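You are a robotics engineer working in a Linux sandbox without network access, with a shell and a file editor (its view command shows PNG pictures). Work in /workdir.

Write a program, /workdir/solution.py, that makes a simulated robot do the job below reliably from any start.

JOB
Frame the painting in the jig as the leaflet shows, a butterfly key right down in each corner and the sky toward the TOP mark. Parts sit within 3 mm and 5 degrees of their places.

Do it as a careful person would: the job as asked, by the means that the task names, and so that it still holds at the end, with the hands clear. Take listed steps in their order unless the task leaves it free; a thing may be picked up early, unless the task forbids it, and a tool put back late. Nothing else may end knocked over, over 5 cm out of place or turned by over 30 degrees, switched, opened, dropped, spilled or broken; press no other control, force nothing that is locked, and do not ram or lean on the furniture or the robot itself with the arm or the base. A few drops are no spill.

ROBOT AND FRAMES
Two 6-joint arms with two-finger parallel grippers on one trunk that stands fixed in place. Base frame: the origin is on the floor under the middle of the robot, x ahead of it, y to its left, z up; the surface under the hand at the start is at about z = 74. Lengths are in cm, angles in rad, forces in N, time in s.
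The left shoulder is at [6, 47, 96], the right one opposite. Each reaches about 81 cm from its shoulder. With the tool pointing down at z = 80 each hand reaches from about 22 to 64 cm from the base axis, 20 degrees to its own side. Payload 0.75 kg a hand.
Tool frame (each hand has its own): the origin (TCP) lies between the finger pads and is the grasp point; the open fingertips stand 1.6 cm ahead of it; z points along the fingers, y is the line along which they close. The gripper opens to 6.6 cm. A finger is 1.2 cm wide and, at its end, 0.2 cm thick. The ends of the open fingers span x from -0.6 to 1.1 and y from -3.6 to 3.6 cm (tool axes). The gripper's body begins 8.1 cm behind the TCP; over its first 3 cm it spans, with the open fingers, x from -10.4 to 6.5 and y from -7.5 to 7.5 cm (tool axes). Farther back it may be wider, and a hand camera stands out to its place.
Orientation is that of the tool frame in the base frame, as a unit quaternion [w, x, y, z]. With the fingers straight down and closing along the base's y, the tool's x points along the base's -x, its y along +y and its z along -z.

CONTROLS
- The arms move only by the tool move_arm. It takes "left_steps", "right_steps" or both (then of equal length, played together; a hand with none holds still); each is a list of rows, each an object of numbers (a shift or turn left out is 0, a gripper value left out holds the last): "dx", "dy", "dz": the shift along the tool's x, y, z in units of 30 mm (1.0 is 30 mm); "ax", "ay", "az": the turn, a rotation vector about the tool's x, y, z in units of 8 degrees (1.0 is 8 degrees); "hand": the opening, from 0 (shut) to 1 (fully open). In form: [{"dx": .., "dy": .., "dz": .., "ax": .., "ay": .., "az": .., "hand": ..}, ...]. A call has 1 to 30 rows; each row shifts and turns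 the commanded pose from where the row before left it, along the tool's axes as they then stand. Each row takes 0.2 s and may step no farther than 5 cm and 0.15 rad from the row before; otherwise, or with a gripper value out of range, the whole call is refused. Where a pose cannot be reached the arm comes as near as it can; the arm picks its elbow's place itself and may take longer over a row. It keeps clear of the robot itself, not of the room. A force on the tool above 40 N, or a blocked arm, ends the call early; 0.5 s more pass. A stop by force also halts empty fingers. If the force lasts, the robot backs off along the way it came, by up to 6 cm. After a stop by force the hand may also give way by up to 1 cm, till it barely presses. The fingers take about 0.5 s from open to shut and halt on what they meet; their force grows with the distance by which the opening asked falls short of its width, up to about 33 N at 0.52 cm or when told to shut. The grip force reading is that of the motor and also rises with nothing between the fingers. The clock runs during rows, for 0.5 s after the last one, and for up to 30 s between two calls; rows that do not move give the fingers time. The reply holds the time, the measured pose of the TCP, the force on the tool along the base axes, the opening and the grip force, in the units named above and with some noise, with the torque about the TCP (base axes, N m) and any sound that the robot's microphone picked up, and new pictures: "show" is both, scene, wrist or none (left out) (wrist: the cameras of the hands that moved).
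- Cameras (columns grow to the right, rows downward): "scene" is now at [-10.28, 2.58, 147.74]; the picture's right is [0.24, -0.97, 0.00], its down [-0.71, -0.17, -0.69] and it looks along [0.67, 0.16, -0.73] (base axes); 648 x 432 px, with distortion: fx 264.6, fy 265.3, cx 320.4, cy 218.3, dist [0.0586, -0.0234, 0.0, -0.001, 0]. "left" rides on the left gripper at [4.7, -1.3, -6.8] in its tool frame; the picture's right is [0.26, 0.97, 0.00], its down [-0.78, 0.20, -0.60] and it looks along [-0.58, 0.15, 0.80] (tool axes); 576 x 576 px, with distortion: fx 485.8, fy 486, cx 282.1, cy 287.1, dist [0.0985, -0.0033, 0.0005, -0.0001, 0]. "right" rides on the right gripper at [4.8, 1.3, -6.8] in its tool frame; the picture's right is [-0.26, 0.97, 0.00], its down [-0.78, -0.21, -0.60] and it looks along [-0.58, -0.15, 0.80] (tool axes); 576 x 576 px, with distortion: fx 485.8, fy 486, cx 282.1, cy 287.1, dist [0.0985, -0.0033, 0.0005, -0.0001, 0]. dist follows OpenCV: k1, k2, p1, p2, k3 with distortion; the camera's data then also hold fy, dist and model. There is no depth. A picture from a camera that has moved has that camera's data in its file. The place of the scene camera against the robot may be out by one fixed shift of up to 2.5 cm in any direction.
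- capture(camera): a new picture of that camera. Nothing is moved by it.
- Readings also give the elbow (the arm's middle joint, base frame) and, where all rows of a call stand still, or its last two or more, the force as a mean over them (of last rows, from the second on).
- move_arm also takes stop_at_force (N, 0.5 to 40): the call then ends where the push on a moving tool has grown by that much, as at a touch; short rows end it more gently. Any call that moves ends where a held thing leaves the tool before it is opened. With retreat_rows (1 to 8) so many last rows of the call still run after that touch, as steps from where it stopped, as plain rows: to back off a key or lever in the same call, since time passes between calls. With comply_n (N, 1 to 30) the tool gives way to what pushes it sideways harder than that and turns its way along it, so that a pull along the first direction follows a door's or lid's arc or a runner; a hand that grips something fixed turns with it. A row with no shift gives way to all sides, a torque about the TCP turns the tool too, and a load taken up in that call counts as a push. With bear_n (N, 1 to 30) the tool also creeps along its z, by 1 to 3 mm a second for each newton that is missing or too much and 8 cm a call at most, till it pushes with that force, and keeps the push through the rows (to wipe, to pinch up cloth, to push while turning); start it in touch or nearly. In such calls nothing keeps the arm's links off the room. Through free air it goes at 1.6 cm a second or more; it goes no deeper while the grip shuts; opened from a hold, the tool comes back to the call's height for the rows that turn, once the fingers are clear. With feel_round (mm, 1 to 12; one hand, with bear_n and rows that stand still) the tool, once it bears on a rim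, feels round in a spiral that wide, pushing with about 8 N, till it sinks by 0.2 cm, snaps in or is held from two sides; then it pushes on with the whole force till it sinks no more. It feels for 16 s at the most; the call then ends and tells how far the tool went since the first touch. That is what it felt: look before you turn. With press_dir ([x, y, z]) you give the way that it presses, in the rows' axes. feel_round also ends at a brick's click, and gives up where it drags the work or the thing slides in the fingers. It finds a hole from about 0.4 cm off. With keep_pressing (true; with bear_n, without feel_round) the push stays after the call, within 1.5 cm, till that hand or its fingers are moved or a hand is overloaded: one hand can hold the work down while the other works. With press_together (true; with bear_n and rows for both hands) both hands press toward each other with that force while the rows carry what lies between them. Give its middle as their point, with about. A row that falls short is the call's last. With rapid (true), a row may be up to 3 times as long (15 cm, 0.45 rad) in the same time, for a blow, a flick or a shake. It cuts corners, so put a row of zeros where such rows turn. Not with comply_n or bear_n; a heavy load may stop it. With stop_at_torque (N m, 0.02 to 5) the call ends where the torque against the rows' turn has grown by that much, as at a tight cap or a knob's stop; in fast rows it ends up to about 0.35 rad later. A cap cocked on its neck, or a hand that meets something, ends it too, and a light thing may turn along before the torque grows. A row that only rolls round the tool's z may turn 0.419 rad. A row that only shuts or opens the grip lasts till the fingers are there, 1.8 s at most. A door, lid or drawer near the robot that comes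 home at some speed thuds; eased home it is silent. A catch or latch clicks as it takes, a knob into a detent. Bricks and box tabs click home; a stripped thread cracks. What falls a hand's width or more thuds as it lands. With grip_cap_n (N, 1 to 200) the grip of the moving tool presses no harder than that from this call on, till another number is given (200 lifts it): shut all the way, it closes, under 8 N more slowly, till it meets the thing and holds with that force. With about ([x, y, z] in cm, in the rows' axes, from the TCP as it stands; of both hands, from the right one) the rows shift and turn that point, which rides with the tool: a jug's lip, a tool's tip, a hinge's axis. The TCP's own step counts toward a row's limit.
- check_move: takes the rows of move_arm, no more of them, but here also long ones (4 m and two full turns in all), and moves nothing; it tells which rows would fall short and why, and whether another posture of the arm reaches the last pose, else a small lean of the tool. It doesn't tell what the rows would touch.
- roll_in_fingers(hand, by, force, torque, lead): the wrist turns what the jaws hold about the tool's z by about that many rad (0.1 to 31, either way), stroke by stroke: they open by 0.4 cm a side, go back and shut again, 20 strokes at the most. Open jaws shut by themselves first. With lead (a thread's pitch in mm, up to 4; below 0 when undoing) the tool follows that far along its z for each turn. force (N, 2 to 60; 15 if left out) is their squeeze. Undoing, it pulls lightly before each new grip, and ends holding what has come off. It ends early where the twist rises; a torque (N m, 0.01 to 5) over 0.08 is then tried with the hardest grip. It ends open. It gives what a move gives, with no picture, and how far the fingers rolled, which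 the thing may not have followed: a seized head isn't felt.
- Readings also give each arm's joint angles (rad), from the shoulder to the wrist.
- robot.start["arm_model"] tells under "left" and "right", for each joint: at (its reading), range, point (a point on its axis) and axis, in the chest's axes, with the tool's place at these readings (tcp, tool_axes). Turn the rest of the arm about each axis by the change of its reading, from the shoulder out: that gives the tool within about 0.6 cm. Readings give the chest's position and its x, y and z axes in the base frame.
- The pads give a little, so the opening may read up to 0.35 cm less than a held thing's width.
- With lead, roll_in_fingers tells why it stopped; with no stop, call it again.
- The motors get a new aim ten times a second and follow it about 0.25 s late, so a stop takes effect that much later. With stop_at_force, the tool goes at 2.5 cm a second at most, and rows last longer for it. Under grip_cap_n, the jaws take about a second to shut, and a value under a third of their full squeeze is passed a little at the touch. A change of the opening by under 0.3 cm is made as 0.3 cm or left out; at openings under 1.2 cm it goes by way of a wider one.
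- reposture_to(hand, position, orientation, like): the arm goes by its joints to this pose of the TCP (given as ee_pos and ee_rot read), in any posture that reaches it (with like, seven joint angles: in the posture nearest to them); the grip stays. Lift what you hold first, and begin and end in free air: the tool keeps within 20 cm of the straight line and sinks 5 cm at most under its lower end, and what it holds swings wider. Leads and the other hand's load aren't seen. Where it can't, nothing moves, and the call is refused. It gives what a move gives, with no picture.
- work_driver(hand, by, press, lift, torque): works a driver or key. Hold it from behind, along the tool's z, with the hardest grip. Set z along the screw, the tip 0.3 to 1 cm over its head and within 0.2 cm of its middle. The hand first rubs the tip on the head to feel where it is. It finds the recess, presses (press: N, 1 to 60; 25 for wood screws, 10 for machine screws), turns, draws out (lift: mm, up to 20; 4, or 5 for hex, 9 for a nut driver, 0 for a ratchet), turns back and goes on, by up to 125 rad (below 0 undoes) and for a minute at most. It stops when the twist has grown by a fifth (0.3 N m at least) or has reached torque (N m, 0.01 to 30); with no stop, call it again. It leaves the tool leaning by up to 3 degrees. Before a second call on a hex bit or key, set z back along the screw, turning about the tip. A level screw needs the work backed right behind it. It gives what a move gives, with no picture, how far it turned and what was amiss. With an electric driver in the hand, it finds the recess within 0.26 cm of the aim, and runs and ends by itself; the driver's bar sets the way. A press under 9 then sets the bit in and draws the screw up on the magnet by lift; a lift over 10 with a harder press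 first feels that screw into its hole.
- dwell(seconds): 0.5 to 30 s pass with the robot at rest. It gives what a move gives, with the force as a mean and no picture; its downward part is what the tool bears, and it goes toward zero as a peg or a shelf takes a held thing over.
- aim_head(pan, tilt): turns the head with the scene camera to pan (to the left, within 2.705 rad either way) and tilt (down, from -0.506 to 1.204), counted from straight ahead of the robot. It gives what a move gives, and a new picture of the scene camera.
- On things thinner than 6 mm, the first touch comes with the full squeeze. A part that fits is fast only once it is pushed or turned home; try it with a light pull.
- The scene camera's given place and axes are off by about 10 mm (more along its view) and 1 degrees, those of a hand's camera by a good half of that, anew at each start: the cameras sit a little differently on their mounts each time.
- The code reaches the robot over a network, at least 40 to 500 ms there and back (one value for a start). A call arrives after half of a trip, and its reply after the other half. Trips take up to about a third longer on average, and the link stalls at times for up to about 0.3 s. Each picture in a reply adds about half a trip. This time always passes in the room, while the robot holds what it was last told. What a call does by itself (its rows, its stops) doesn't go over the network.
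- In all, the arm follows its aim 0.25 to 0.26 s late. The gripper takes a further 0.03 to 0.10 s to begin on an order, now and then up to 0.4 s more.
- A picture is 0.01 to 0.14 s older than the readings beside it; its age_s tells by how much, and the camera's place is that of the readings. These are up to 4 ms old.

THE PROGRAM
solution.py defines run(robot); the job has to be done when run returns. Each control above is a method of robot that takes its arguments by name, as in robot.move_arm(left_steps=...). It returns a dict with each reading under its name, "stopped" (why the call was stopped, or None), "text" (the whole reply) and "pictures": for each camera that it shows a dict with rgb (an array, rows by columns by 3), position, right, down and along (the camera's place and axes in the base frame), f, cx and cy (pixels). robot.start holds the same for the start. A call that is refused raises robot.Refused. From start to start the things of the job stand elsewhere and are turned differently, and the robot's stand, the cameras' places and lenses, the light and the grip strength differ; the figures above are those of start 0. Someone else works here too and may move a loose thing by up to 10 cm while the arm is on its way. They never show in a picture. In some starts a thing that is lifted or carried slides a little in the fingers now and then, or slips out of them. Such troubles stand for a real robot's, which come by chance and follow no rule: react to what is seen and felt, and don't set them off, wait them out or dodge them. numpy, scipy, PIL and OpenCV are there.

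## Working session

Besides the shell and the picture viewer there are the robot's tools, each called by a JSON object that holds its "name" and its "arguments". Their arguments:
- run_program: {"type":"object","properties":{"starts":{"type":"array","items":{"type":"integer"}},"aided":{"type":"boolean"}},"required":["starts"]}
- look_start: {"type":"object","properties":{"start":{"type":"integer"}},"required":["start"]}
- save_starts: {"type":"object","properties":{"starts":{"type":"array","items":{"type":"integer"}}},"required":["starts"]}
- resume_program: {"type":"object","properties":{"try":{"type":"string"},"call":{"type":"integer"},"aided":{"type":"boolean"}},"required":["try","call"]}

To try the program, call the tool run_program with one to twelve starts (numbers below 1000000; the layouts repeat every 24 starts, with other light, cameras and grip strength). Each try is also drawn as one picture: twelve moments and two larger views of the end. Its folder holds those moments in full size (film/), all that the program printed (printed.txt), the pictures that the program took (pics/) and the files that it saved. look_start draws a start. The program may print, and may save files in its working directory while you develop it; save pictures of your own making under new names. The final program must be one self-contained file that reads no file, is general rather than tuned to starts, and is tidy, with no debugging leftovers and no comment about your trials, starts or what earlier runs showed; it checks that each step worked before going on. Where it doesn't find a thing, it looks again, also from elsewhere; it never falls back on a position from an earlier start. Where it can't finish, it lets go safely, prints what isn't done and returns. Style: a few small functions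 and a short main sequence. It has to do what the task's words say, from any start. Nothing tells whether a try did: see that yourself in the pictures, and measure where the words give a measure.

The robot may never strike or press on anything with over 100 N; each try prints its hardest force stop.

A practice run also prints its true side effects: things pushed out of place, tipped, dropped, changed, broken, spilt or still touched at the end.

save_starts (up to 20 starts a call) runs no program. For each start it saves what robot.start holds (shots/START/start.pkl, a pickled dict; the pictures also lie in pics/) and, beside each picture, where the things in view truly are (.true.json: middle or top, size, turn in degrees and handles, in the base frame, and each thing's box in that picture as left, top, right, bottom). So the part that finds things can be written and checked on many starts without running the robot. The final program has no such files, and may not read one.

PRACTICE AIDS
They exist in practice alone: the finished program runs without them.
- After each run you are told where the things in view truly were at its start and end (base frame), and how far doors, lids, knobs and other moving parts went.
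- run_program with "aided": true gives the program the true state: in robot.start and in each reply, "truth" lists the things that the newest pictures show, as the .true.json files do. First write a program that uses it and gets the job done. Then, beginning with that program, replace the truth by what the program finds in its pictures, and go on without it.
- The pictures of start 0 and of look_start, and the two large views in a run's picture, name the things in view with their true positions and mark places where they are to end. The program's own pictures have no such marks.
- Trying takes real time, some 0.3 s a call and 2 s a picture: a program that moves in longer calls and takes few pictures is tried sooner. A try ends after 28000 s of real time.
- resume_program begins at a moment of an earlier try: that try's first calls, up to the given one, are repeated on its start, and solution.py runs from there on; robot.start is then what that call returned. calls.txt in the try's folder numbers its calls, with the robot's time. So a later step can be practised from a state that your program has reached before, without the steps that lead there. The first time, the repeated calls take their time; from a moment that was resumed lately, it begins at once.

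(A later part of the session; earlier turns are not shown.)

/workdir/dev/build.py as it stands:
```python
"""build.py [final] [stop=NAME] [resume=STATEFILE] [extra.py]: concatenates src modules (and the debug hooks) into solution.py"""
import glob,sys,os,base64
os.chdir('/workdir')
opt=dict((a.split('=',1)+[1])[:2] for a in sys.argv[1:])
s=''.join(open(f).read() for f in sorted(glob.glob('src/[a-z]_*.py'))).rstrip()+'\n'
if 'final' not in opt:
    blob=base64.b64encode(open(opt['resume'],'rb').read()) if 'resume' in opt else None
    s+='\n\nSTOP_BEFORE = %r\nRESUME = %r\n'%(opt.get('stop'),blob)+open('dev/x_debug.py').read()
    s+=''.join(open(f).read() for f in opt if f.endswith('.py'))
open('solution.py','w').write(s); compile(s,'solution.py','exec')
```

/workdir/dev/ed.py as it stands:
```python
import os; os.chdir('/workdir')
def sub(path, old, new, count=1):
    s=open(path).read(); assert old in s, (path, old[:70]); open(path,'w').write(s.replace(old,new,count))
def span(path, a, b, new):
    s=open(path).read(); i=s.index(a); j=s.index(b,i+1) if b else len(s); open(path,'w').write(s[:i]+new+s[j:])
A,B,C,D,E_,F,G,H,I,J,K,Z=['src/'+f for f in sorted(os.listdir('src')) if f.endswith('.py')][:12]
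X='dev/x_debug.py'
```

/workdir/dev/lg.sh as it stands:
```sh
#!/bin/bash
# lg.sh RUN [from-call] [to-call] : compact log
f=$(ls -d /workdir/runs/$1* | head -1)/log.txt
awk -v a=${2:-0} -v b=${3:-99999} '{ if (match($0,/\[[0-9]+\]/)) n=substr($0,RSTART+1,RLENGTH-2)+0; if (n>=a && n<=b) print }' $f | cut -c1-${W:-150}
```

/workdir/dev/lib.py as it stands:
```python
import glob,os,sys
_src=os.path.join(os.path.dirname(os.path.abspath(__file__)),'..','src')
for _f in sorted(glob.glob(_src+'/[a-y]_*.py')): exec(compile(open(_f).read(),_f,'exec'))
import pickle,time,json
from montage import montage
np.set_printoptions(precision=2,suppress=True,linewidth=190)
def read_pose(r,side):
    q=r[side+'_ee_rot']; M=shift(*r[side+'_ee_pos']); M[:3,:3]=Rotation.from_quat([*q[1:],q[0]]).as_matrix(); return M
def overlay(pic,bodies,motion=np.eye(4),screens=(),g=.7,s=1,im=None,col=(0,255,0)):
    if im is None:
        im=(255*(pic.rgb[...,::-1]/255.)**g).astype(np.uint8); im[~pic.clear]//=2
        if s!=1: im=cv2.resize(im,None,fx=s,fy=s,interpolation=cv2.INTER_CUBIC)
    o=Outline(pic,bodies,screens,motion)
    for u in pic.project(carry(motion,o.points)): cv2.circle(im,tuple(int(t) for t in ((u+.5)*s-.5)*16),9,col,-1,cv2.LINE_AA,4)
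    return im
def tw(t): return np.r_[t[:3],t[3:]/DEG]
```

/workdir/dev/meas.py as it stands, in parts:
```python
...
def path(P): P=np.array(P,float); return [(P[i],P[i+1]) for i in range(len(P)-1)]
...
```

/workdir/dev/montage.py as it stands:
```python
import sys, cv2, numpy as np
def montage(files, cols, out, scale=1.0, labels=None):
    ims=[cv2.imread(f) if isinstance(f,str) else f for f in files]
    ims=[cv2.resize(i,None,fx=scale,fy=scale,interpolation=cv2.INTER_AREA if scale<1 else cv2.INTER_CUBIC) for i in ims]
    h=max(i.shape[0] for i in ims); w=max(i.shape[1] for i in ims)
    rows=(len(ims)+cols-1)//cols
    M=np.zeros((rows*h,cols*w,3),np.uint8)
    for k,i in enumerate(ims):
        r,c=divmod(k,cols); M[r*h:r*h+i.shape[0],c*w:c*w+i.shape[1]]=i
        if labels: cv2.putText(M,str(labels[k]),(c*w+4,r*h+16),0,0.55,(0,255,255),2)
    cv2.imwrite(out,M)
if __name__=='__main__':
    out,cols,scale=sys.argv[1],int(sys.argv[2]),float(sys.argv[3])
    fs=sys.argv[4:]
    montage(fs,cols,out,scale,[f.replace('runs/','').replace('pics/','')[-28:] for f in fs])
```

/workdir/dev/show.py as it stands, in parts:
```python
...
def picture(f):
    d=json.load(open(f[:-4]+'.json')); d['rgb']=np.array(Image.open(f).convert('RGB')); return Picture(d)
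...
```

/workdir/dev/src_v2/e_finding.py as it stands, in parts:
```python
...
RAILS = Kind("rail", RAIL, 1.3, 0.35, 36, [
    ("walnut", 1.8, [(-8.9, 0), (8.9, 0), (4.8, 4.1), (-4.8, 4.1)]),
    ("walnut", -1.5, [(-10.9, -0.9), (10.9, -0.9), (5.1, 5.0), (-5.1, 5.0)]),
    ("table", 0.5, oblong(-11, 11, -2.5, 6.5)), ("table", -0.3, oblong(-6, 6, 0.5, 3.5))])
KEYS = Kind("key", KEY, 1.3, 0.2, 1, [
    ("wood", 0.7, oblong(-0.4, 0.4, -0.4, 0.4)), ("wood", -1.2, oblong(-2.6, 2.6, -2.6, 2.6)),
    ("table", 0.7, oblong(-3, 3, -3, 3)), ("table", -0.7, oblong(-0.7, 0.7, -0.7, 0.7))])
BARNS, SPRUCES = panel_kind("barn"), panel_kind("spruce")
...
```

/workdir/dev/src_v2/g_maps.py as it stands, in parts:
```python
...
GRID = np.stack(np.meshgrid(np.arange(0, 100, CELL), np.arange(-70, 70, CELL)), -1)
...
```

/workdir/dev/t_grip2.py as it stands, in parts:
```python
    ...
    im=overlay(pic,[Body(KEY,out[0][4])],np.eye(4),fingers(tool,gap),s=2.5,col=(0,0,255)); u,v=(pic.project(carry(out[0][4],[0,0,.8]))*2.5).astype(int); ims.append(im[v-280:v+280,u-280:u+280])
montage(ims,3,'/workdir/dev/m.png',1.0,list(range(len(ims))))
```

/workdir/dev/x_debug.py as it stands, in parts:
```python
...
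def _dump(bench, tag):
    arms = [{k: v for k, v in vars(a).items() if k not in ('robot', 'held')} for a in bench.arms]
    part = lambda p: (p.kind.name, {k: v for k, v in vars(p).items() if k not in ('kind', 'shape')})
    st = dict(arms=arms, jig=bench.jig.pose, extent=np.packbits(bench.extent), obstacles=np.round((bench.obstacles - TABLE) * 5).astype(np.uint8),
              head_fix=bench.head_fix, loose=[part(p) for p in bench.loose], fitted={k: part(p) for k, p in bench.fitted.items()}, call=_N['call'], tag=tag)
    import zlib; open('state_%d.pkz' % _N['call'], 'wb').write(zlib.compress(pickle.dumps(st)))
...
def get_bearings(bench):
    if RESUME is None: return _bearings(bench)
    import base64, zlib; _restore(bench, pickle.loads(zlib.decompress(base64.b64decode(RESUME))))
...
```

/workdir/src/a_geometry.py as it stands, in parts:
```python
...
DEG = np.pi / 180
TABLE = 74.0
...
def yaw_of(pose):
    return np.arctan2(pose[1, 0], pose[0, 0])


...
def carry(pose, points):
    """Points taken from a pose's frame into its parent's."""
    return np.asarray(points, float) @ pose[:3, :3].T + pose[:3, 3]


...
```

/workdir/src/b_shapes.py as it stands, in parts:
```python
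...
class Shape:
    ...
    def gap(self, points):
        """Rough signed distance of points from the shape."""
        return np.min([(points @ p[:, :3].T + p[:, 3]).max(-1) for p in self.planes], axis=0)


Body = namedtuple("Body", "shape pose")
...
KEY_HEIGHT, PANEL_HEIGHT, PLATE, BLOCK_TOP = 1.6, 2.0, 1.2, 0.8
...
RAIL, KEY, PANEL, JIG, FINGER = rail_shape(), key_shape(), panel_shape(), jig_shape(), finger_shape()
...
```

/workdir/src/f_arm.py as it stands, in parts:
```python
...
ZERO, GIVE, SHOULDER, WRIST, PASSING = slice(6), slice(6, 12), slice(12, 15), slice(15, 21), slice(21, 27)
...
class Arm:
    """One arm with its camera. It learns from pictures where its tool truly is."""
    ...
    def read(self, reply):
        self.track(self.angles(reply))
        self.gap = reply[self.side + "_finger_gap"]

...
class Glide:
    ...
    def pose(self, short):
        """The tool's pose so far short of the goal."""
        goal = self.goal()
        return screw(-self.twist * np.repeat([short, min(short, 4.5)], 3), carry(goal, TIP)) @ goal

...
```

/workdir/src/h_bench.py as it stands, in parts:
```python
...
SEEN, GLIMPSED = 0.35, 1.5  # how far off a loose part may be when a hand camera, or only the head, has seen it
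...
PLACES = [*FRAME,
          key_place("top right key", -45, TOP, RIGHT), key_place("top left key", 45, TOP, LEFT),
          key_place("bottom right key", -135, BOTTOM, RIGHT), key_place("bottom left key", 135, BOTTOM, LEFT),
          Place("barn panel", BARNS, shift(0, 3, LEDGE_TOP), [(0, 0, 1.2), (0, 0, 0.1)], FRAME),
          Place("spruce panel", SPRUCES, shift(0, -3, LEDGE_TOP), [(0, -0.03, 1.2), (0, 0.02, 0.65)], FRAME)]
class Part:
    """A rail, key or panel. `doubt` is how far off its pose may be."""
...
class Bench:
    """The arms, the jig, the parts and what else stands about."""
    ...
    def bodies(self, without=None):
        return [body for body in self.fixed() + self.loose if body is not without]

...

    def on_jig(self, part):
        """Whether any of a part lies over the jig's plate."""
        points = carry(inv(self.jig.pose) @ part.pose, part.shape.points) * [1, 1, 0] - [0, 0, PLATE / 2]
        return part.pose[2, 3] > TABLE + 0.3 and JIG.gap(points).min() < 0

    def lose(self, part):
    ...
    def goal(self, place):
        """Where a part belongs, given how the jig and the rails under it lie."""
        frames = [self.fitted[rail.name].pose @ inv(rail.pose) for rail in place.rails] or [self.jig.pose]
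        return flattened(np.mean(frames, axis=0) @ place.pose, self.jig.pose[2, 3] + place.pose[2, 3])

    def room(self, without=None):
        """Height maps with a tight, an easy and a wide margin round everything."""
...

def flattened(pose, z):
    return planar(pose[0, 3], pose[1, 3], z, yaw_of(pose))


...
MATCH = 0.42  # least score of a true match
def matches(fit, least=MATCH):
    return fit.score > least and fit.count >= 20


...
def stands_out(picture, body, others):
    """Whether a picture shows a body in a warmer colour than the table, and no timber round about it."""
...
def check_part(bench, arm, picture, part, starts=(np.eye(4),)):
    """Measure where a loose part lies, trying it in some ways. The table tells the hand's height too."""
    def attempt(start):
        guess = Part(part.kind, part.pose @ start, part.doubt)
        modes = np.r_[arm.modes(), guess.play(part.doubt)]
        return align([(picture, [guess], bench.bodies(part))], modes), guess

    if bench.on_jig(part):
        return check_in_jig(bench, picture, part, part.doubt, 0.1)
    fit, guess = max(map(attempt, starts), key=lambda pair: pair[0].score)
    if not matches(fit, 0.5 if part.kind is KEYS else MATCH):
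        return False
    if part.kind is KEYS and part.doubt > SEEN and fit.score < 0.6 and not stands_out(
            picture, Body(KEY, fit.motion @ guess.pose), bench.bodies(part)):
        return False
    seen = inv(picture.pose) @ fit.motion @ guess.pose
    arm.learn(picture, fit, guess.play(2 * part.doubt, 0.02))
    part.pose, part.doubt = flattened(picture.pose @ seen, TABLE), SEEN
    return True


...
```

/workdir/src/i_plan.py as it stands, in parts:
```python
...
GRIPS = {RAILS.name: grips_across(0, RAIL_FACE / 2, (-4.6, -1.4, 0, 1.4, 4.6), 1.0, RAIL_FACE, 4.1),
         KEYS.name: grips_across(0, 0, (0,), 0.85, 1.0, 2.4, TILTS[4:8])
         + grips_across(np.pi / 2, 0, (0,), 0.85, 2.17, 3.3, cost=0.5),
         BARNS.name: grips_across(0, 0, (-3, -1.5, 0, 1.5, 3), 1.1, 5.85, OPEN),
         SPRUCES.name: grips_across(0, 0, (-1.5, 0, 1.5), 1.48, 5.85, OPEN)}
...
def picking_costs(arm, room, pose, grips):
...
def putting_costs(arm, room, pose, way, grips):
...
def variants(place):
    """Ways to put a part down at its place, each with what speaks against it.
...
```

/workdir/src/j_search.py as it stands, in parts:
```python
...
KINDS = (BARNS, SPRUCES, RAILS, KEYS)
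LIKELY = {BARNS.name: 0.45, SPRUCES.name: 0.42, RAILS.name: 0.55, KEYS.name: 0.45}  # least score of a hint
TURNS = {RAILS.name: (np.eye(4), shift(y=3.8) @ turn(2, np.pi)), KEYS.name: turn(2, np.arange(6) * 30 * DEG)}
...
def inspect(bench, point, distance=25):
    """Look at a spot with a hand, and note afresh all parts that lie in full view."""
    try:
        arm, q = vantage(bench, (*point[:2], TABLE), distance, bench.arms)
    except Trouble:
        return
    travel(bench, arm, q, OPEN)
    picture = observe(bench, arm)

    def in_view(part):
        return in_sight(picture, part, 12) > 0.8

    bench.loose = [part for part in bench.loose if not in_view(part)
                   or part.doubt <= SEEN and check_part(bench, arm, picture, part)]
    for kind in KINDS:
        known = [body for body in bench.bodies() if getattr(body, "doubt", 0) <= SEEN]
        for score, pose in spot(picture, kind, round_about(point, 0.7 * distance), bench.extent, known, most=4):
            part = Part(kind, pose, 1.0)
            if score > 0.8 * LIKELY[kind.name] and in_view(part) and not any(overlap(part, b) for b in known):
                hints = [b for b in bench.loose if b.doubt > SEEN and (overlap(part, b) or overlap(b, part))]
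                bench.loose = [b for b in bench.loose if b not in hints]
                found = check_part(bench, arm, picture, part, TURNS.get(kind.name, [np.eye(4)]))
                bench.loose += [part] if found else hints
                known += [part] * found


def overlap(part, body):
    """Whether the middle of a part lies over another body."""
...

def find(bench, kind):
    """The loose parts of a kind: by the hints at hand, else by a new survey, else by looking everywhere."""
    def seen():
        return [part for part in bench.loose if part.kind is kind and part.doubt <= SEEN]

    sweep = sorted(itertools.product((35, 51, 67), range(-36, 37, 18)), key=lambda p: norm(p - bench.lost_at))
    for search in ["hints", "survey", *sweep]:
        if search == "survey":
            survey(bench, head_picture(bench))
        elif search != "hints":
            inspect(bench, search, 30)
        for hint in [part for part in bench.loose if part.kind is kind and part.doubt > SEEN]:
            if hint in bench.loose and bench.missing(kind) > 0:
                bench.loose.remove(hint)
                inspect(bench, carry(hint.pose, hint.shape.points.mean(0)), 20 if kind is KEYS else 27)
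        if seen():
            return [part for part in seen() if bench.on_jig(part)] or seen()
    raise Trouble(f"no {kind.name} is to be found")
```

```bash
cd /workdir; for s in 0 1 7 10; do echo == $s; W=140 dev/lg.sh 026_start$s | grep "####\|pick \|put \|STOP\|TROUBLE\|misfit\|survey\|push_rail\|SOUND" | cut -c1-175 | awk '!s[$0]++' | head -70; done
```

```text
== 0
[17] =survey (53.51 -3.27 75.20 y-1.5 t0.0)b?[ 40.8 -31.6] s?[ 47.2 -19.2] r?[41.  11.4] r?[44.5 18.8] r?[59.5 27.5] r?[44.8 34.9] k?[ 65.  
[26] #### fill top rail t=46 real=44
[33] pick left rail (41.34 11.51 74.00 y-1.1 t0.0) tilt -10 x -0.1 w 3.0
[41] put table (41.00 10.00 74.00 y30.0 t0.0)
[54] pick right rail (41.05 9.92 74.00 y30.3 t0.0) tilt -30 x -4.4 w 3.0
[66] put top rail (58.83 -3.05 75.20 y66.5 t0.0)
[80] =misfit [7.09 0.  ] off (0.33 3.61 -0.11 y-22.1 t1.1) [([58.6, -0.9, 76.1], 68.0, 0)]
[80] push_rail (58.96 -3.08 75.20 y66.5 t0.0)
[92] =misfit [ 0.23 -0.12] off (-0.00 -0.21 -0.12 y-0.1 t0.6) [([62.2, -1.9, 76.1], 90.0, 0)]
[92] #### fill bottom rail t=181 real=167
[92] pick left rail (45.02 18.99 74.00 y6.2 t0.0) tilt -24 x 0.1 w 3.0
[101] put bottom rail (44.47 -3.04 75.20 y-91.5 t0.0)
[123] =misfit [ 0.18 -0.03] off (-0.09 0.12 -0.14 y0.2 t0.9) [([48.4, -1.9, 76.1], -90.0, 0)]
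[123] #### fill left rail t=239 real=216
[123] pick left rail (59.10 27.80 74.00 y-86.4 t0.0) tilt -10 x -4.7 w 3.0
[132] put table (43.00 16.00 74.00 y-165.0 t0.0)
[143] pick left rail (42.96 15.95 74.00 y-165.1 t0.0) tilt -24 x -0.1 w 3.0
[152] put left rail (53.75 5.78 75.20 y178.5 t0.0)
[169] =misfit [0.14 0.14] off (-0.04 0.03 0.07 y0.6 t0.7) [([55.2, 4.9, 76.1], -180.0, 0)]
[169] #### fill right rail t=317 real=285
[169] pick left rail (59.64 19.83 74.00 y-86.4 t0.0) tilt -24 x 0.1 w 3.0
  [172] TROUBLE the rail is not where it was
[174] pick left rail (43.62 35.03 74.00 y153.5 t0.0) tilt -18 x 0.1 w 3.0
[185] put table (33.00 -8.00 74.00 y-90.0 t0.0)
[201] pick right rail (33.00 -7.99 74.00 y-90.0 t0.0) tilt -18 x 0.1 w 3.0
[213] put right rail (53.28 -12.32 75.20 y-1.5 t0.0)
[231] =misfit [ 0.15 -0.11] off (0.02 0.15 -0.25 y0.1 t1.5) [([55.3, -8.8, 76.1], 0.0, 0)]
[231] #### fill top right key t=433 real=380
[235] pick right key (48.91 -39.18 74.00 y-21.2 t0.0) tilt -10 x -0.1 w 1.0
[244] put table (53.00 -34.00 74.00 y15.0 t0.0)
[255] pick right key (53.03 -33.87 74.00 y15.2 t0.0) tilt -10 x -0.1 w 1.0
[264] put table (37.00 -4.00 74.00 y-105.0 t0.0)
[274] pick right key (36.96 -3.93 74.00 y-105.0 t0.0) tilt -10 x -0.1 w 1.0
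[282] put table (33.00 -30.00 74.00 y90.0 t0.0)
[292] pick right key (32.96 -29.96 74.00 y90.2 t0.0) tilt -10 x -0.1 w 1.0
[303] put table (37.00 -4.00 74.00 y120.0 t0.0)
[313] pick right key (37.01 -4.04 74.00 y119.8 t0.0) tilt -10 x -0.1 w 1.0
[325] put table (39.00 -10.00 74.00 y-105.0 t0.0)
[336] pick right key (39.05 -9.92 74.00 y-104.8 t0.0) tilt -10 x -0.1 w 1.0
[344] put table (49.00 -28.00 74.00 y15.0 t0.0)
[357] pick right key (49.08 -27.99 74.00 y15.0 t0.0) tilt -10 x -0.1 w 1.0
[366] put table (51.00 -34.00 74.00 y15.0 t0.0)
[376] pick right key (51.02 -33.97 74.00 y15.0 t0.0) tilt -10 x -0.1 w 1.0
[388] put table (37.00 -22.00 74.00 y135.0 t0.0)
[398] pick right key (37.03 -21.97 74.00 y134.8 t0.0) tilt -10 x -0.1 w 1.0
[406] put table (37.00 -14.00 74.00 y45.0 t0.0)
[419] pick right key (37.06 -13.85 74.00 y45.1 t0.0) tilt -10 x -0.1 w 1.0
[431] put table (37.00 0.00 74.00 y-165.0 t0.0)
[441] pick left key (37.14 0.18 74.00 y-165.0 t0.0) tilt -10 x -0.1 w 1.0
[450] put table (47.00 18.00 74.00 y-165.0 t0.0)
[460] pick left key (47.03 17.95 74.00 y-165.1 t0.0) tilt -10 x 0.1 w 1.0
[469] put table (55.00 34.00 74.00 y45.0 t0.0)
[482] #### end t=907 real=785
== 1
[17] =survey (49.41 -3.62 75.20 y-0.6 t0.0)b?[ 35.2 -34.8] s?[ 34.8 -20.8] r?[40.3 18.1] r?[39.2  9.7] r?[58.8 19.5] r?[41.3 30.7] k?[ 57.  
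[27] #### fill top rail t=60 real=54
[36] pick left rail (40.54 18.43 74.00 y3.0 t0.0) tilt -30 x 4.4 w 3.0
[44] put top rail (56.23 -3.59 75.20 y101.4 t0.0)
[57] =misfit [ 4.13 -0.16] off (-0.03 2.27 -0.23 y11.8 t0.9) [([54.9, -2.5, 76.1], 102.0, 0)]
[57] push_rail (56.19 -3.72 75.20 y101.2 t0.0)
[69] =misfit [0.1 0. ] off (-0.06 -0.04 -0.09 y0.0 t1.3) [([57.2, -2.0, 76.1], 90.0, 0)]
[69] #### fill bottom rail t=139 real=127
[69] pick left rail (39.68 9.94 74.00 y13.4 t0.0) tilt -18 x 0.1 w 3.0
[78] put bottom rail (40.36 -3.53 75.20 y-90.6 t0.0)
[96] =misfit [ 0.17 -0.01] off (0.13 -0.10 -0.03 y-0.1 t0.4) [([43.2, -2.1, 76.1], -90.0, 0)]
[96] #### fill left rail t=188 real=169
[96] pick left rail (42.02 31.11 74.00 y167.9 t0.0) tilt -10 x -0.1 w 3.0
[105] put left rail (49.51 5.43 75.20 y179.4 t0.0)
[124] =misfit [ 0.43 -0.07] off (-0.03 0.37 -0.10 y0.3 t0.6) [([50.3, 4.6, 76.1], -180.0, 0)]
[124] pick left rail (49.53 5.05 75.20 y179.7 t0.0) tilt -18 x -0.1 w 3.0
[133] put left rail (49.51 5.43 75.20 y179.4 t0.0)
[147] =misfit [ 0.25 -0.09] off (0.01 0.20 -0.12 y0.3 t0.4) [([50.3, 4.8, 76.1], -180.0, 0)]
[147] #### fill right rail t=274 real=248
[149] #### end t=289 real=260
== 7
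[17] =survey (45.39 -5.46 75.20 y0.8 t0.0)b?[ 29.6 -29.2] s?[ 42.8 -24.4] r?[33.3 17. ] r?[32.6  9. ] r?[36.8 28.9] r?[53.6 20.5] k?[ 46.4 -
[27] #### fill top rail t=56 real=50
[34] pick left rail (33.98 17.26 74.00 y-3.7 t0.0) tilt -35 x 1.2 w 3.0
[43] put top rail (52.21 -5.27 75.20 y102.8 t0.0)
[57] =misfit [ 4.08 -0.  ] off (0.10 2.18 -0.02 y12.1 t0.2) [([50.0, -7.3, 76.1], 102.0, 0)]
[57] push_rail (52.26 -5.27 75.20 y102.9 t0.0)
[70] =misfit [ 0.19 -0.03] off (0.05 0.06 -0.05 y0.8 t0.2) [([52.1, -7.0, 76.1], 91.0, 0)]
[70] #### fill bottom rail t=143 real=125
[70] pick left rail (53.38 22.12 74.00 y89.5 t0.0) tilt -18 x 0.1 w 3.0
[86] put bottom rail (36.34 -5.59 75.20 y-89.2 t0.0)
[99] =misfit [ 0.18 -0.11] off (-0.16 -0.02 -0.15 y0.1 t0.2) [([38.2, -6.9, 76.1], -90.0, 0)]
[99] #### fill left rail t=198 real=167
[99] pick left rail (32.52 9.06 74.00 y-4.1 t0.0) tilt -10 x -0.1 w 3.0
[112] put left rail (45.26 3.59 75.20 y-179.2 t0.0)
[131] =misfit [0.08 0.08] off (0.04 0.03 0.02 y-0.0 t0.8) [([45.2, 0.0, 76.1], -180.0, 0)]
[131] #### fill right rail t=254 real=216
[131] pick left rail (37.13 29.32 74.00 y-2.3 t0.0) tilt -10 x -1.5 w 3.0
[142] put table (27.00 0.00 74.00 y-105.0 t0.0)
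[153] pick right rail (26.99 -0.15 74.00 y-105.0 t0.0) tilt -10 x 0.1 w 3.0
[164] put right rail (45.52 -14.51 75.20 y0.8 t0.0)
[187] =misfit [ 0.16 -0.03] off (-0.03 0.15 -0.16 y-0.1 t1.3) [([45.2, -13.8, 76.1], 0.0, 0)]
[187] #### fill top right key t=360 real=302
[191] pick right key (47.49 -33.14 74.00 y20.9 t0.0) tilt -10 x -0.0 w 2.2
[203] put top right key (53.07 -12.84 75.80 y46.2 t0.0)
[230] =misfit [0.04 0.02] off (-0.02 -0.02 0.02 y-0.2 t0.1) [([52.6, -14.6, 76.6], -135.0, 0)]
[230] #### fill top left key t=440 real=376
[230] pick right key (46.31 -38.91 74.00 y157.9 t0.0) tilt 28 x 0.0 w 2.2
[239] put top left key (52.77 2.16 75.80 y-44.7 t0.0)
[266] =misfit [0.03 0.01] off (-0.01 -0.00 0.01 y0.9 t0.2) [([52.8, 0.5, 76.6], 135.0, 0)]
[266] #### fill bottom right key t=527 real=443
[266] pick right key (52.15 -35.94 74.00 y89.2 t0.0) tilt -10 x -0.1 w 1.0
[279] put bottom right key (37.69 -13.16 75.80 y-44.0 t0.0)
[304] =misfit [0.04 0.04] off (0.02 -0.01 0.03 y1.0 t0.4) [([37.7, -14.4, 76.6], 136.0, 0)]
[304] #### fill bottom left key t=602 real=499
[306] #### end t=614 real=509
== 10
[17] =survey (45.42 -11.73 75.20 y0.8 t0.0)b?[ 37.2 -43.2] s?[ 33.2 -30.8] r?[37.1 12.1] r?[34.7  1.6] r?[34.3 22.3] r?[53.2 19.8] k?[ 45.4 
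[27] #### fill top rail t=56 real=50
[34] pick right rail (35.25 1.53 74.00 y-2.5 t0.0) tilt -10 x 0.1 w 3.0
[43] put top rail (54.47 -11.60 75.20 y90.8 t0.0)
[58] =misfit [ 0.1  -0.14] off (-0.02 -0.05 -0.25 y-0.1 t1.0) [([52.2, -11.9, 76.1], 90.0, 0)]
[58] #### fill bottom rail t=131 real=120
[58] pick left rail (37.21 12.01 74.00 y0.6 t0.0) tilt -30 x 0.2 w 3.0
[68] put bottom rail (36.38 -11.85 75.20 y-89.2 t0.0)
[83] =misfit [ 0.12 -0.04] off (-0.02 0.07 -0.10 y0.3 t0.4) [([38.3, -12.0, 76.1], -90.0, 0)]
[83] #### fill left rail t=183 real=162
[83] pick left rail (34.38 22.57 74.00 y-17.1 t0.0) tilt -35 x 1.2 w 3.0
[93] put left rail (45.30 -2.68 75.20 y-179.2 t0.0)
[109] =misfit [ 0.11 -0.15] off (-0.06 0.06 -0.17 y-0.2 t0.4) [([45.3, -5.1, 76.1], 180.0, 0)]
[109] #### fill right rail t=233 real=206
[112] #### end t=249 real=219
```

View /workdir/runs/026_start1/film.png

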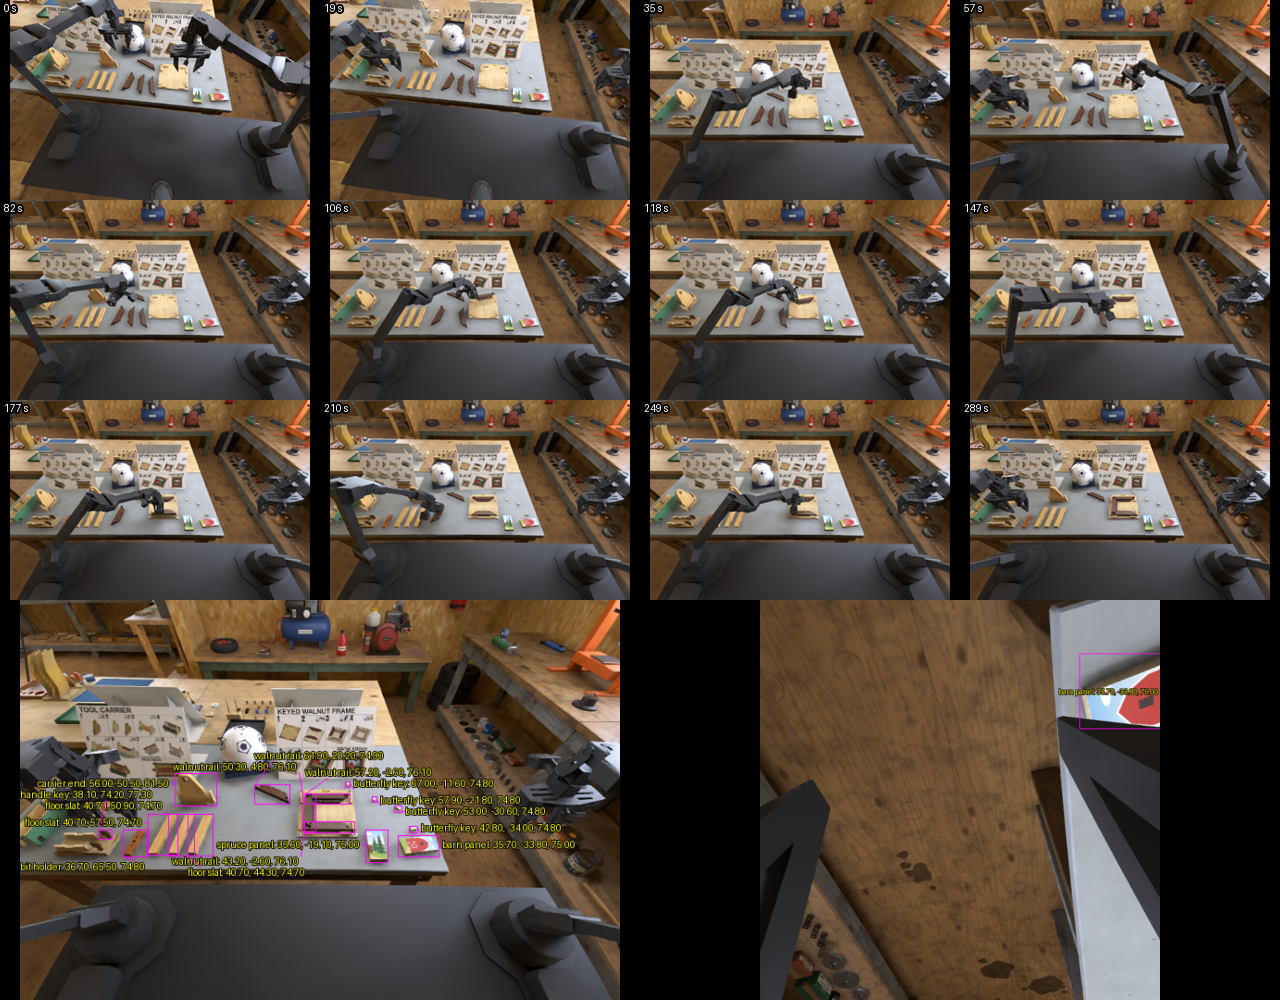

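```bash
cd /workdir; cat > dev/st.py <<'E'
import sys; sys.path.insert(0,'/workdir/dev')
from lib import *
import zlib
def restore(run,call):
    st=pickle.loads(zlib.decompress(open(glob.glob('/workdir/runs/%s/state_%d.pkz'%(run,call))[0],'rb').read()))
    b=Bench.__new__(Bench); b.arms=[]
    def part(name,d):
        p=Part({k.name:k for k in KINDS}[name],d['pose'],d['doubt']); vars(p).update(d); return p
    for d in st['arms']:
        a=Arm.__new__(Arm); vars(a).update(d); a.held=None; b.arms.append(a)
    b.jig=Body(JIG,st['jig']); b.extent=np.unpackbits(st['extent']).reshape(GRID.shape[:2])>0
    b.obstacles=(st['obstacles']/5+TABLE).astype(np.float32); b.head_fix=st['head_fix']; b.lost_at=np.zeros(2)
    b.loose=[part(*p) for p in st['loose']]; b.fitted={k:part(*p) for k,p in st['fitted'].items()}
    return b
def drawmap(b,without=None):
    h=b.room(without)[0]; im=cv2.applyColorMap(np.clip((h-TABLE)*12+40*(h>TABLE+.01),0,255).astype(np.uint8),cv2.COLORMAP_TURBO); im[~b.extent]//=2
    return cv2.resize(im[40:520,60:360].transpose(1,0,2)[::-1,::-1],None,fx=1.7,fy=1.7,interpolation=cv2.INTER_NEAREST)
E
cat > dev/t_fail.py <<'E'
from st import *
ims=[]
for run,call,place in (('026_start1',147,3),('026_start10',109,3),('026_start7',304,7),('026_start0',231,4)):
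    b=restore(run,call); place=PLACES[place]; print(run,[(a.error[SHOULDER],a.error[ZERO]/DEG) for a in b.arms])
    for p in b.loose:
        if p.kind is place.kind:
            grips=GRIPS[p.kind.name]; room=b.room(p)
            print('  ',p.pose[:2,3],round(yaw_of(p.pose)/DEG),p.doubt,'pick',[picking_costs(a,room,p.pose,grips).min().round(1) for a in b.arms],
              'free',[picking_costs(a,[np.full_like(room[0],TABLE)]*3,p.pose,grips).min().round(1) for a in b.arms],
              'put',[min(putting_costs(a,room,b.goal(w),w.way,grips).min() for _,w in variants(place)).round(1) for a in b.arms])
    ims.append(drawmap(b))
montage(ims,2,'/workdir/dev/m.png',1.0,[1,10,7,0])
E
cd dev; python3 t_fail.py; W=200 ./lg.sh 026_start1 147 | tail -8;  W=200 ./lg.sh 026_start10 109 | tail -8
```

```text
026_start1 [(array([ 0.12, -0.78,  0.15]), array([-0.65,  0.09, -0.32,  4.44,  1.06,  1.15])), (array([-1.  , -1.43, -0.06]), array([ 0.34,  0.34, -0.32, -1.59,  0.26, -0.33]))]
   [59.48 19.44] -120 0.35 pick [np.float64(inf), np.float64(inf)] free [np.float64(inf), np.float64(inf)] put [np.float64(inf), np.float64(0.0)]
026_start10 [(array([-0.88, -0.37, -0.02]), array([-0.56,  0.13, -0.11, -0.82, -0.68,  2.45])), (array([ 0.52, -0.56, -0.07]), array([ 0.51,  0.21, -0.38,  1.67, -0.38, -2.44]))]
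   [53.11 20.01] -79 0.35 pick [np.float64(inf), np.float64(inf)] free [np.float64(0.0), np.float64(inf)] put [np.float64(inf), np.float64(0.0)]
026_start7 [(array([0.5 , 0.46, 0.15]), array([ 0.34,  0.29,  0.43, -4.11,  2.59, -3.22])), (array([ 1.8 ,  0.86, -0.09]), array([ 0.33, -0.7 ,  1.11,  1.86,  1.73,  0.49]))]
   [ 52.6 -19.8] 0 1.5 pick [np.float64(inf), np.float64(0.0)] free [np.float64(inf), np.float64(0.0)] put [np.float64(0.0), np.float64(0.0)]
   [ 33.2 -34. ] 0 1.5 pick [np.float64(inf), np.float64(inf)] free [np.float64(inf), np.float64(0.0)] put [np.float64(0.0), np.float64(0.0)]
   [49.6 39.4] 0 1.5 pick [np.float64(inf), np.float64(inf)] free [np.float64(0.0), np.float64(inf)] put [np.float64(0.0), np.float64(0.0)]
   [52.1  29.07] 46 0.35 pick [np.float64(inf), np.float64(inf)] free [np.float64(0.0), np.float64(inf)] put [np.float64(0.0), np.float64(0.0)]
026_start0 [(array([-0.33, -0.36,  0.02]), array([ 2.32,  0.04,  0.41, -3.08, -0.26,  0.59])), (array([-3.95,  0.43, -0.04]), array([-2.2 ,  0.21, -0.32,  0.91, -2.09,  2.02]))]
   [ 65.  -19.2] 0 1.5 pick [np.float64(inf), np.float64(inf)] free [np.float64(inf), np.float64(inf)] put [np.float64(inf), np.float64(inf)]
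   [ 49.  -38.8] 0 1.5 pick [np.float64(inf), np.float64(0.0)] free [np.float64(inf), np.float64(0.0)] put [np.float64(inf), np.float64(inf)]
   [ 60.  -33.2] 0 1.5 pick [np.float64(inf), np.float64(0.0)] free [np.float64(inf), np.float64(0.0)] put [np.float64(inf), np.float64(inf)]
   [ 64.8 -24.2] 0 1.5 pick [np.float64(inf), np.float64(inf)] free [np.float64(inf), np.float64(inf)] put [np.float64(inf), np.float64(inf)]
[147] =align R pic147 s0.77 n265 d[-0.01 -0.42 -0.03] r[-0.1 -0.  -0.1]
[147] =align R pic147 s0.63 n311 d[ 0.01 -0.4   0.  ] r[ 0.   0.  -0.3]
[147] =align R pic147 s0.76 n428 d[-0.22 -0.14 -0.21] r[ 0.8 -0.1  0. ]
[147] =misfit [ 0.25 -0.09] off (0.01 0.20 -0.12 y0.3 t0.4) [([50.3, 4.8, 76.1], -180.0, 0)]
[147] #### fill right rail t=274 real=248
[148] =route l q[-0.15 -0.52  2.19  0.    1.47 -0.15] miss [ 5.  4.  2. -3. -4.  8.]
[149] =route r q[-0.15 -0.52  2.19  0.    1.47 -0.15] miss [  5. -10.  -8.   1.  -3.   3.]
[149] #### end t=289 real=260
[109] =align R pic109 s0.80 n149 d[ 0.01 -0.08  0.  ] r[ 0.   0.  -0.2]
[109] =align R pic109 s0.71 n240 d[0.02 0.03 0.  ] r[0.  0.  0.1]
[109] =align R pic109 s0.72 n491 d[ 0.09 -0.03 -0.02] r[ 0.3  0.3 -0.2]
[109] =misfit [ 0.11 -0.15] off (-0.06 0.06 -0.17 y-0.2 t0.4) [([45.3, -5.1, 76.1], 180.0, 0)]
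[109] #### fill right rail t=233 real=206
[111] =route l q[-0.15 -0.52  2.19  0.    1.47 -0.15] miss [ 8. -4. -1. -3. -2.  5.]
[112] =route r q[-0.15 -0.52  2.19  0.    1.47 -0.15] miss [ 3. -9. -6. -1. -2.  5.]
[112] #### end t=249 real=219
```

View /workdir/dev/m.png

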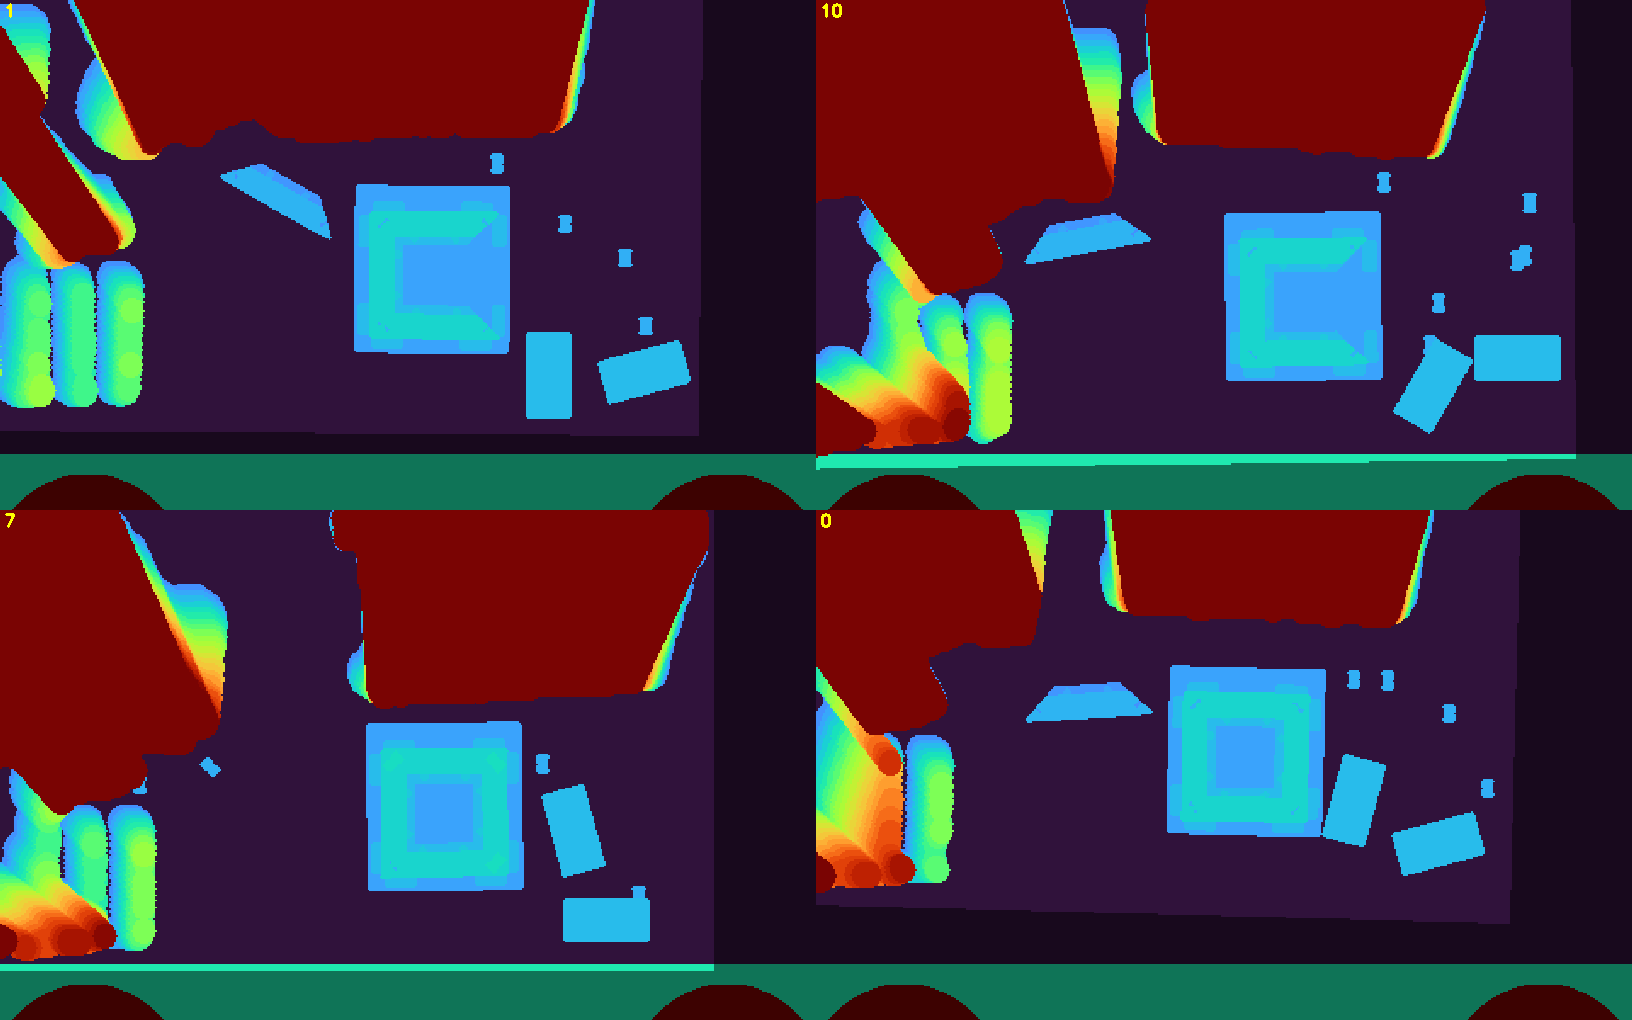

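```bash
cd /workdir; W=220 dev/lg.sh 026_start7 | grep -B6 -A1 "check_part True (52.[01].* 29" | head -30; W=250 dev/lg.sh 026_start0 | grep "inspect\|59.6"; ls shots | tr '\n' ' '
```

```text
    [34] =align K pic34 s0.54 n29 d[-3.79 -1.25 -0.03] r[-0.1 -0.  15.5]
    [34] =align K pic34 s0.55 n32 d[-3.77 -1.18 -0.04] r[ -0.1  -0.  -14. ]
    [34] =align K pic34 s0.37 n68 d[-0.44  1.29  0.01] r[ 0.  -0.  12.2]
    [34] =align K pic34 s0.25 n68 d[-2.39 -0.57 -0.02] r[-0.  -0.  10.1]
    [34] =align K pic34 s0.26 n109 d[ 0.66 -0.02  0.  ] r[0.  0.  3.7]
    [34] =stands_out True in 1.00 (0.59) out 0.08
  [34] =check_part True (52.10 29.07 74.00 y46.0 t0.0)
[34] =inspect b?[ 29.6 -29.2] s?[ 42.8 -24.4] k?[ 46.4 -38.8] k?[ 47.4 -33.2] k?[ 52.4 -35.8] k?[ 52.6 -19.8] k?[ 33.2 -34. ] k?[49.6 39.4] r[34.  17.3] r[32.5  9.1] r[37.1 29.3] r[53.4 22.1] k[52.1 29.1]
[26] inspect [41.   13.28 74.92]
[29] =inspect b?[ 40.8 -31.6] s?[ 47.2 -19.2] r?[59.5 27.5] r?[44.8 34.9] k?[ 65.  -19.2] k?[ 49.  -38.8] k?[ 60.  -33.2] k?[ 64.8 -24.2] k?[70.2 29.6] k?[59.8 41.6] r[41.4 11.5] r?[44.5 18.8]
[29] inspect [44.18 20.6  74.92]
[31] =inspect b?[ 40.8 -31.6] s?[ 47.2 -19.2] r?[59.5 27.5] k?[ 65.  -19.2] k?[ 49.  -38.8] k?[ 60.  -33.2] k?[ 64.8 -24.2] k?[70.2 29.6] k?[59.8 41.6] r[41.3 11.5] r[45. 19.] r?[44.8 34.9]
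[31] inspect [61.38 27.55 74.92]
  [33] =check_part True (59.64 19.83 74.00 y-86.4 t0.0)
[33] =inspect b?[ 40.8 -31.6] s?[ 47.2 -19.2] k?[ 65.  -19.2] k?[ 49.  -38.8] k?[ 60.  -33.2] k?[ 64.8 -24.2] k?[59.8 41.6] r[41.3 11.5] r[45. 19.] r?[44.8 34.9] r[59.1 27.8] r[59.6 19.8]
[169] pick left rail (59.64 19.83 74.00 y-86.4 t0.0) tilt -24 x 0.1 w 3.0
  [172] =check_part False (59.64 19.83 74.00 y-86.4 t0.0)
[172] inspect [43.93 33.31 74.92]
[174] =inspect b?[ 40.8 -31.6] s?[ 47.2 -19.2] k?[ 65.  -19.2] k?[ 49.  -38.8] k?[ 60.  -33.2] k?[ 64.8 -24.2] r?[59.6 19.8] r[43.6 35. ]
[231] inspect [ 65.   -19.2   74.88]
[233] =inspect b?[ 40.8 -31.6] s?[ 47.2 -19.2] k?[ 49.  -38.8] k?[ 60.  -33.2] r?[59.6 19.8] k[ 65.  -19.3] k[ 64.9 -24.4]
[233] inspect [ 49.   -38.8   74.88]
[235] =inspect s?[ 47.2 -19.2] r?[59.6 19.8] k[ 65.  -19.3] k[ 64.9 -24.4] k[ 48.9 -39.2] k[ 59.7 -33.5] b?[ 40.8 -31.6]
0 1 10 11 12 13 14 15 16 17 18 19 2 20 21 22 23 3 4 5 6 7 8 9 
```

```bash
cd /workdir; W=120 dev/lg.sh 026_start0 32 33 | grep -v "align K" | head -14; python3 dev/show.py 026_start7 34 cols=1; cp dev/m.png dev/m2.png; python3 dev/show.py 026_start0 33 cols=1; python3 -c "
import cv2,numpy as np
cv2.imwrite('dev/m.png',np.hstack([cv2.imread('dev/m2.png'),cv2.imread('dev/m.png')]))"
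```

```text
  [32] =route l q[ 0.48  0.78  0.85 -0.47  1.5  -1.55] miss [ 8.  4. -6.  3.  8.  5.]
  [33] =align J pic33 s0.55 n89 d[-0.14  0.37 -0.2 ] r[0.3 0.1 0.1]
  [33] =spot barn panel 0.24@61,27,90 0.09@60,19,-90 0.07@60,35,105 0.05@66,26,15
  [33] =spot spruce panel 0.10@74,31,45 0.07@78,28,-45 0.07@60,23,-90 0.05@72,35,105
  [33] =spot rail 0.99@59,28,-90 0.47@63,19,90 0.45@65,25,50 0.45@62,36,100
    [33] =align R pic33 s0.60 n380 d[ 0.19  0.18 -0.24] r[-0.3  0.3  3.6]
    [33] =align R pic33 s0.26 n336 d[ 0.85 -1.64 -0.02] r[ 0.1 -0.2  3.6]
  [33] =check_part True (59.10 27.80 74.00 y-86.4 t0.0)
    [33] =align R pic33 s0.27 n215 d[0.61 3.7  0.05] r[-0.  -0.1  3.5]
    [33] =align R pic33 s0.43 n236 d[ 0.31  0.33 -0.02] r[ 0.1 -0.5  3.6]
  [33] =check_part True (59.64 19.83 74.00 y-86.4 t0.0)
  [33] =spot key 0.51@51,31,0 0.46@59,35,0 0.39@71,30,0 0.31@59,31,0
  [33] =check_part False (70.88 29.85 74.00 y0.0 t0.0)
[33] =inspect b?[ 40.8 -31.6] s?[ 47.2 -19.2] k?[ 65.  -19.2] k?[ 49.  -38.8] k?[ 60.  -33.2] k?[ 64.8 -24.2] k?[59.8 41
```

View /workdir/dev/m.png

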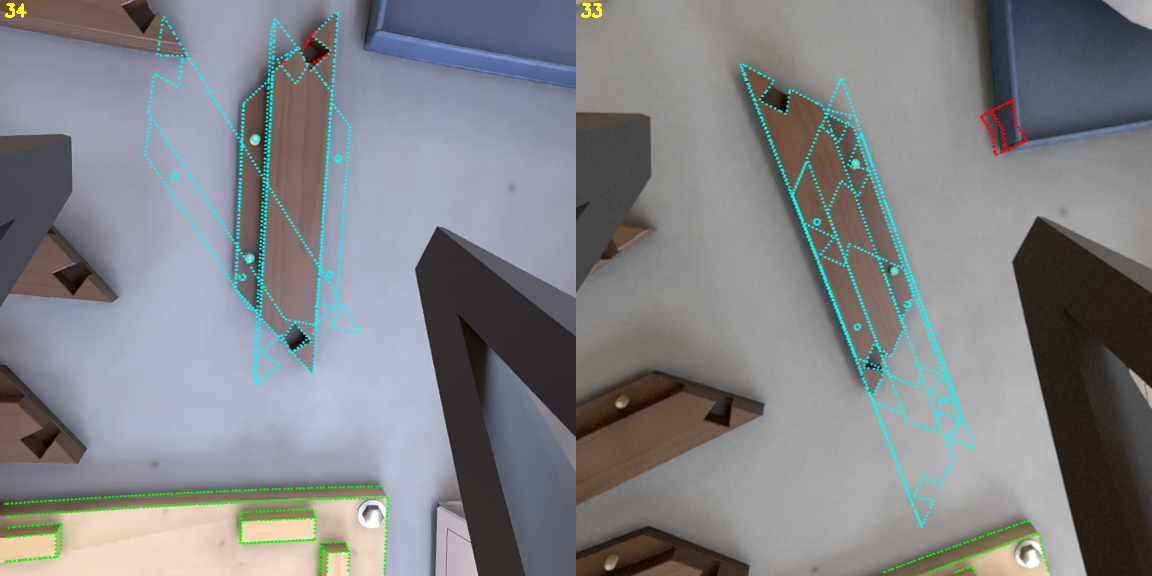

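```bash
cd /workdir; python3 - <<'E'
import sys; sys.path.insert(0,'dev')
from ed import *
span(J,"            part = Part(kind, pose, 1.0)","def find(",'''            part = Part(kind, pose, 1.0)
            if score > 0.8 * LIKELY[kind.name] and in_view(part) and not overlaps(part, known, 0.4):
                hints = [b for b in bench.loose if b.doubt > SEEN and (overlaps(part, [b]) or overlaps(b, [part]))]
                bench.loose = [b for b in bench.loose if b not in hints]
                found = check_part(bench, arm, picture, part, TURNS.get(kind.name, [np.eye(4)]))
                bench.loose += [part] if found else hints
                known += [part] * found


''')
sub(H,"def flattened(",'''def overlaps(part, bodies, share=0.06):
    """Whether so much of a part, seen from above, lies over one of some bodies."""
    for body in bodies:
        points = carry(inv(body.pose) @ part.pose, part.shape.points)
        points[:, 2] = body.shape.solids[0][:, 2].mean()
        if (body.shape.gap(points) < -0.1).mean() > share:
            return True
    return False


def flattened(''')
sub(H,'''    def on_jig(self, part):
        """Whether any of a part lies over the jig's plate."""
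        points = carry(inv(self.jig.pose) @ part.pose, part.shape.points) * [1, 1, 0] - [0, 0, PLATE / 2]
        return part.pose[2, 3] > TABLE + 0.3 and JIG.gap(points).min() < 0
''','''    def known(self, without=None):
        return [body for body in self.bodies(without) if getattr(body, "doubt", 0) <= SEEN]

    def on_jig(self, part):
        return part.pose[2, 3] > TABLE + 0.3 and overlaps(part, [self.jig], 0)
''')
sub(J,'''        known = [body for body in bench.bodies() if getattr(body, "doubt", 0) <= SEEN]
''','''        known = bench.known()
''')
sub(H,'''    if not matches(fit, 0.5 if part.kind is KEYS else MATCH):
        return False
    if part.kind is KEYS and part.doubt > SEEN and fit.score < 0.6 and not stands_out(
            picture, Body(KEY, fit.motion @ guess.pose), bench.bodies(part)):
        return False
    seen = inv(picture.pose) @ fit.motion @ guess.pose
''','''    found = Body(part.shape, fit.motion @ guess.pose)
    if not matches(fit, 0.5 if part.kind is KEYS else MATCH) or fit.count < 45:
        return False
    if part.doubt > SEEN and (overlaps(found, bench.known(part), 0.15) or part.kind is KEYS and fit.score < 0.6
                              and not stands_out(picture, found, bench.bodies(part))):
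        return False
    seen = inv(picture.pose) @ found.pose
''')
sub(H,"key=lambda pair: pair[0].score)","key=lambda pair: pair[0].score * (pair[0].count >= 45))")
E
cat > dev/x_survey.py <<'E'
def _run(robot):
    bench = Bench(robot); get_bearings(bench); _dump(bench, 'survey')
    for kind in (RAILS, KEYS, BARNS, SPRUCES):
        try: find(bench, kind)
        except Trouble as e: print(e)
    _dump(bench, 'found')
    print(''.join(p.kind.name[0] + '?' * (p.doubt > SEEN) for p in bench.loose))
E
python3 dev/build.py dev/x_survey.py
```

```text
(no output)
```

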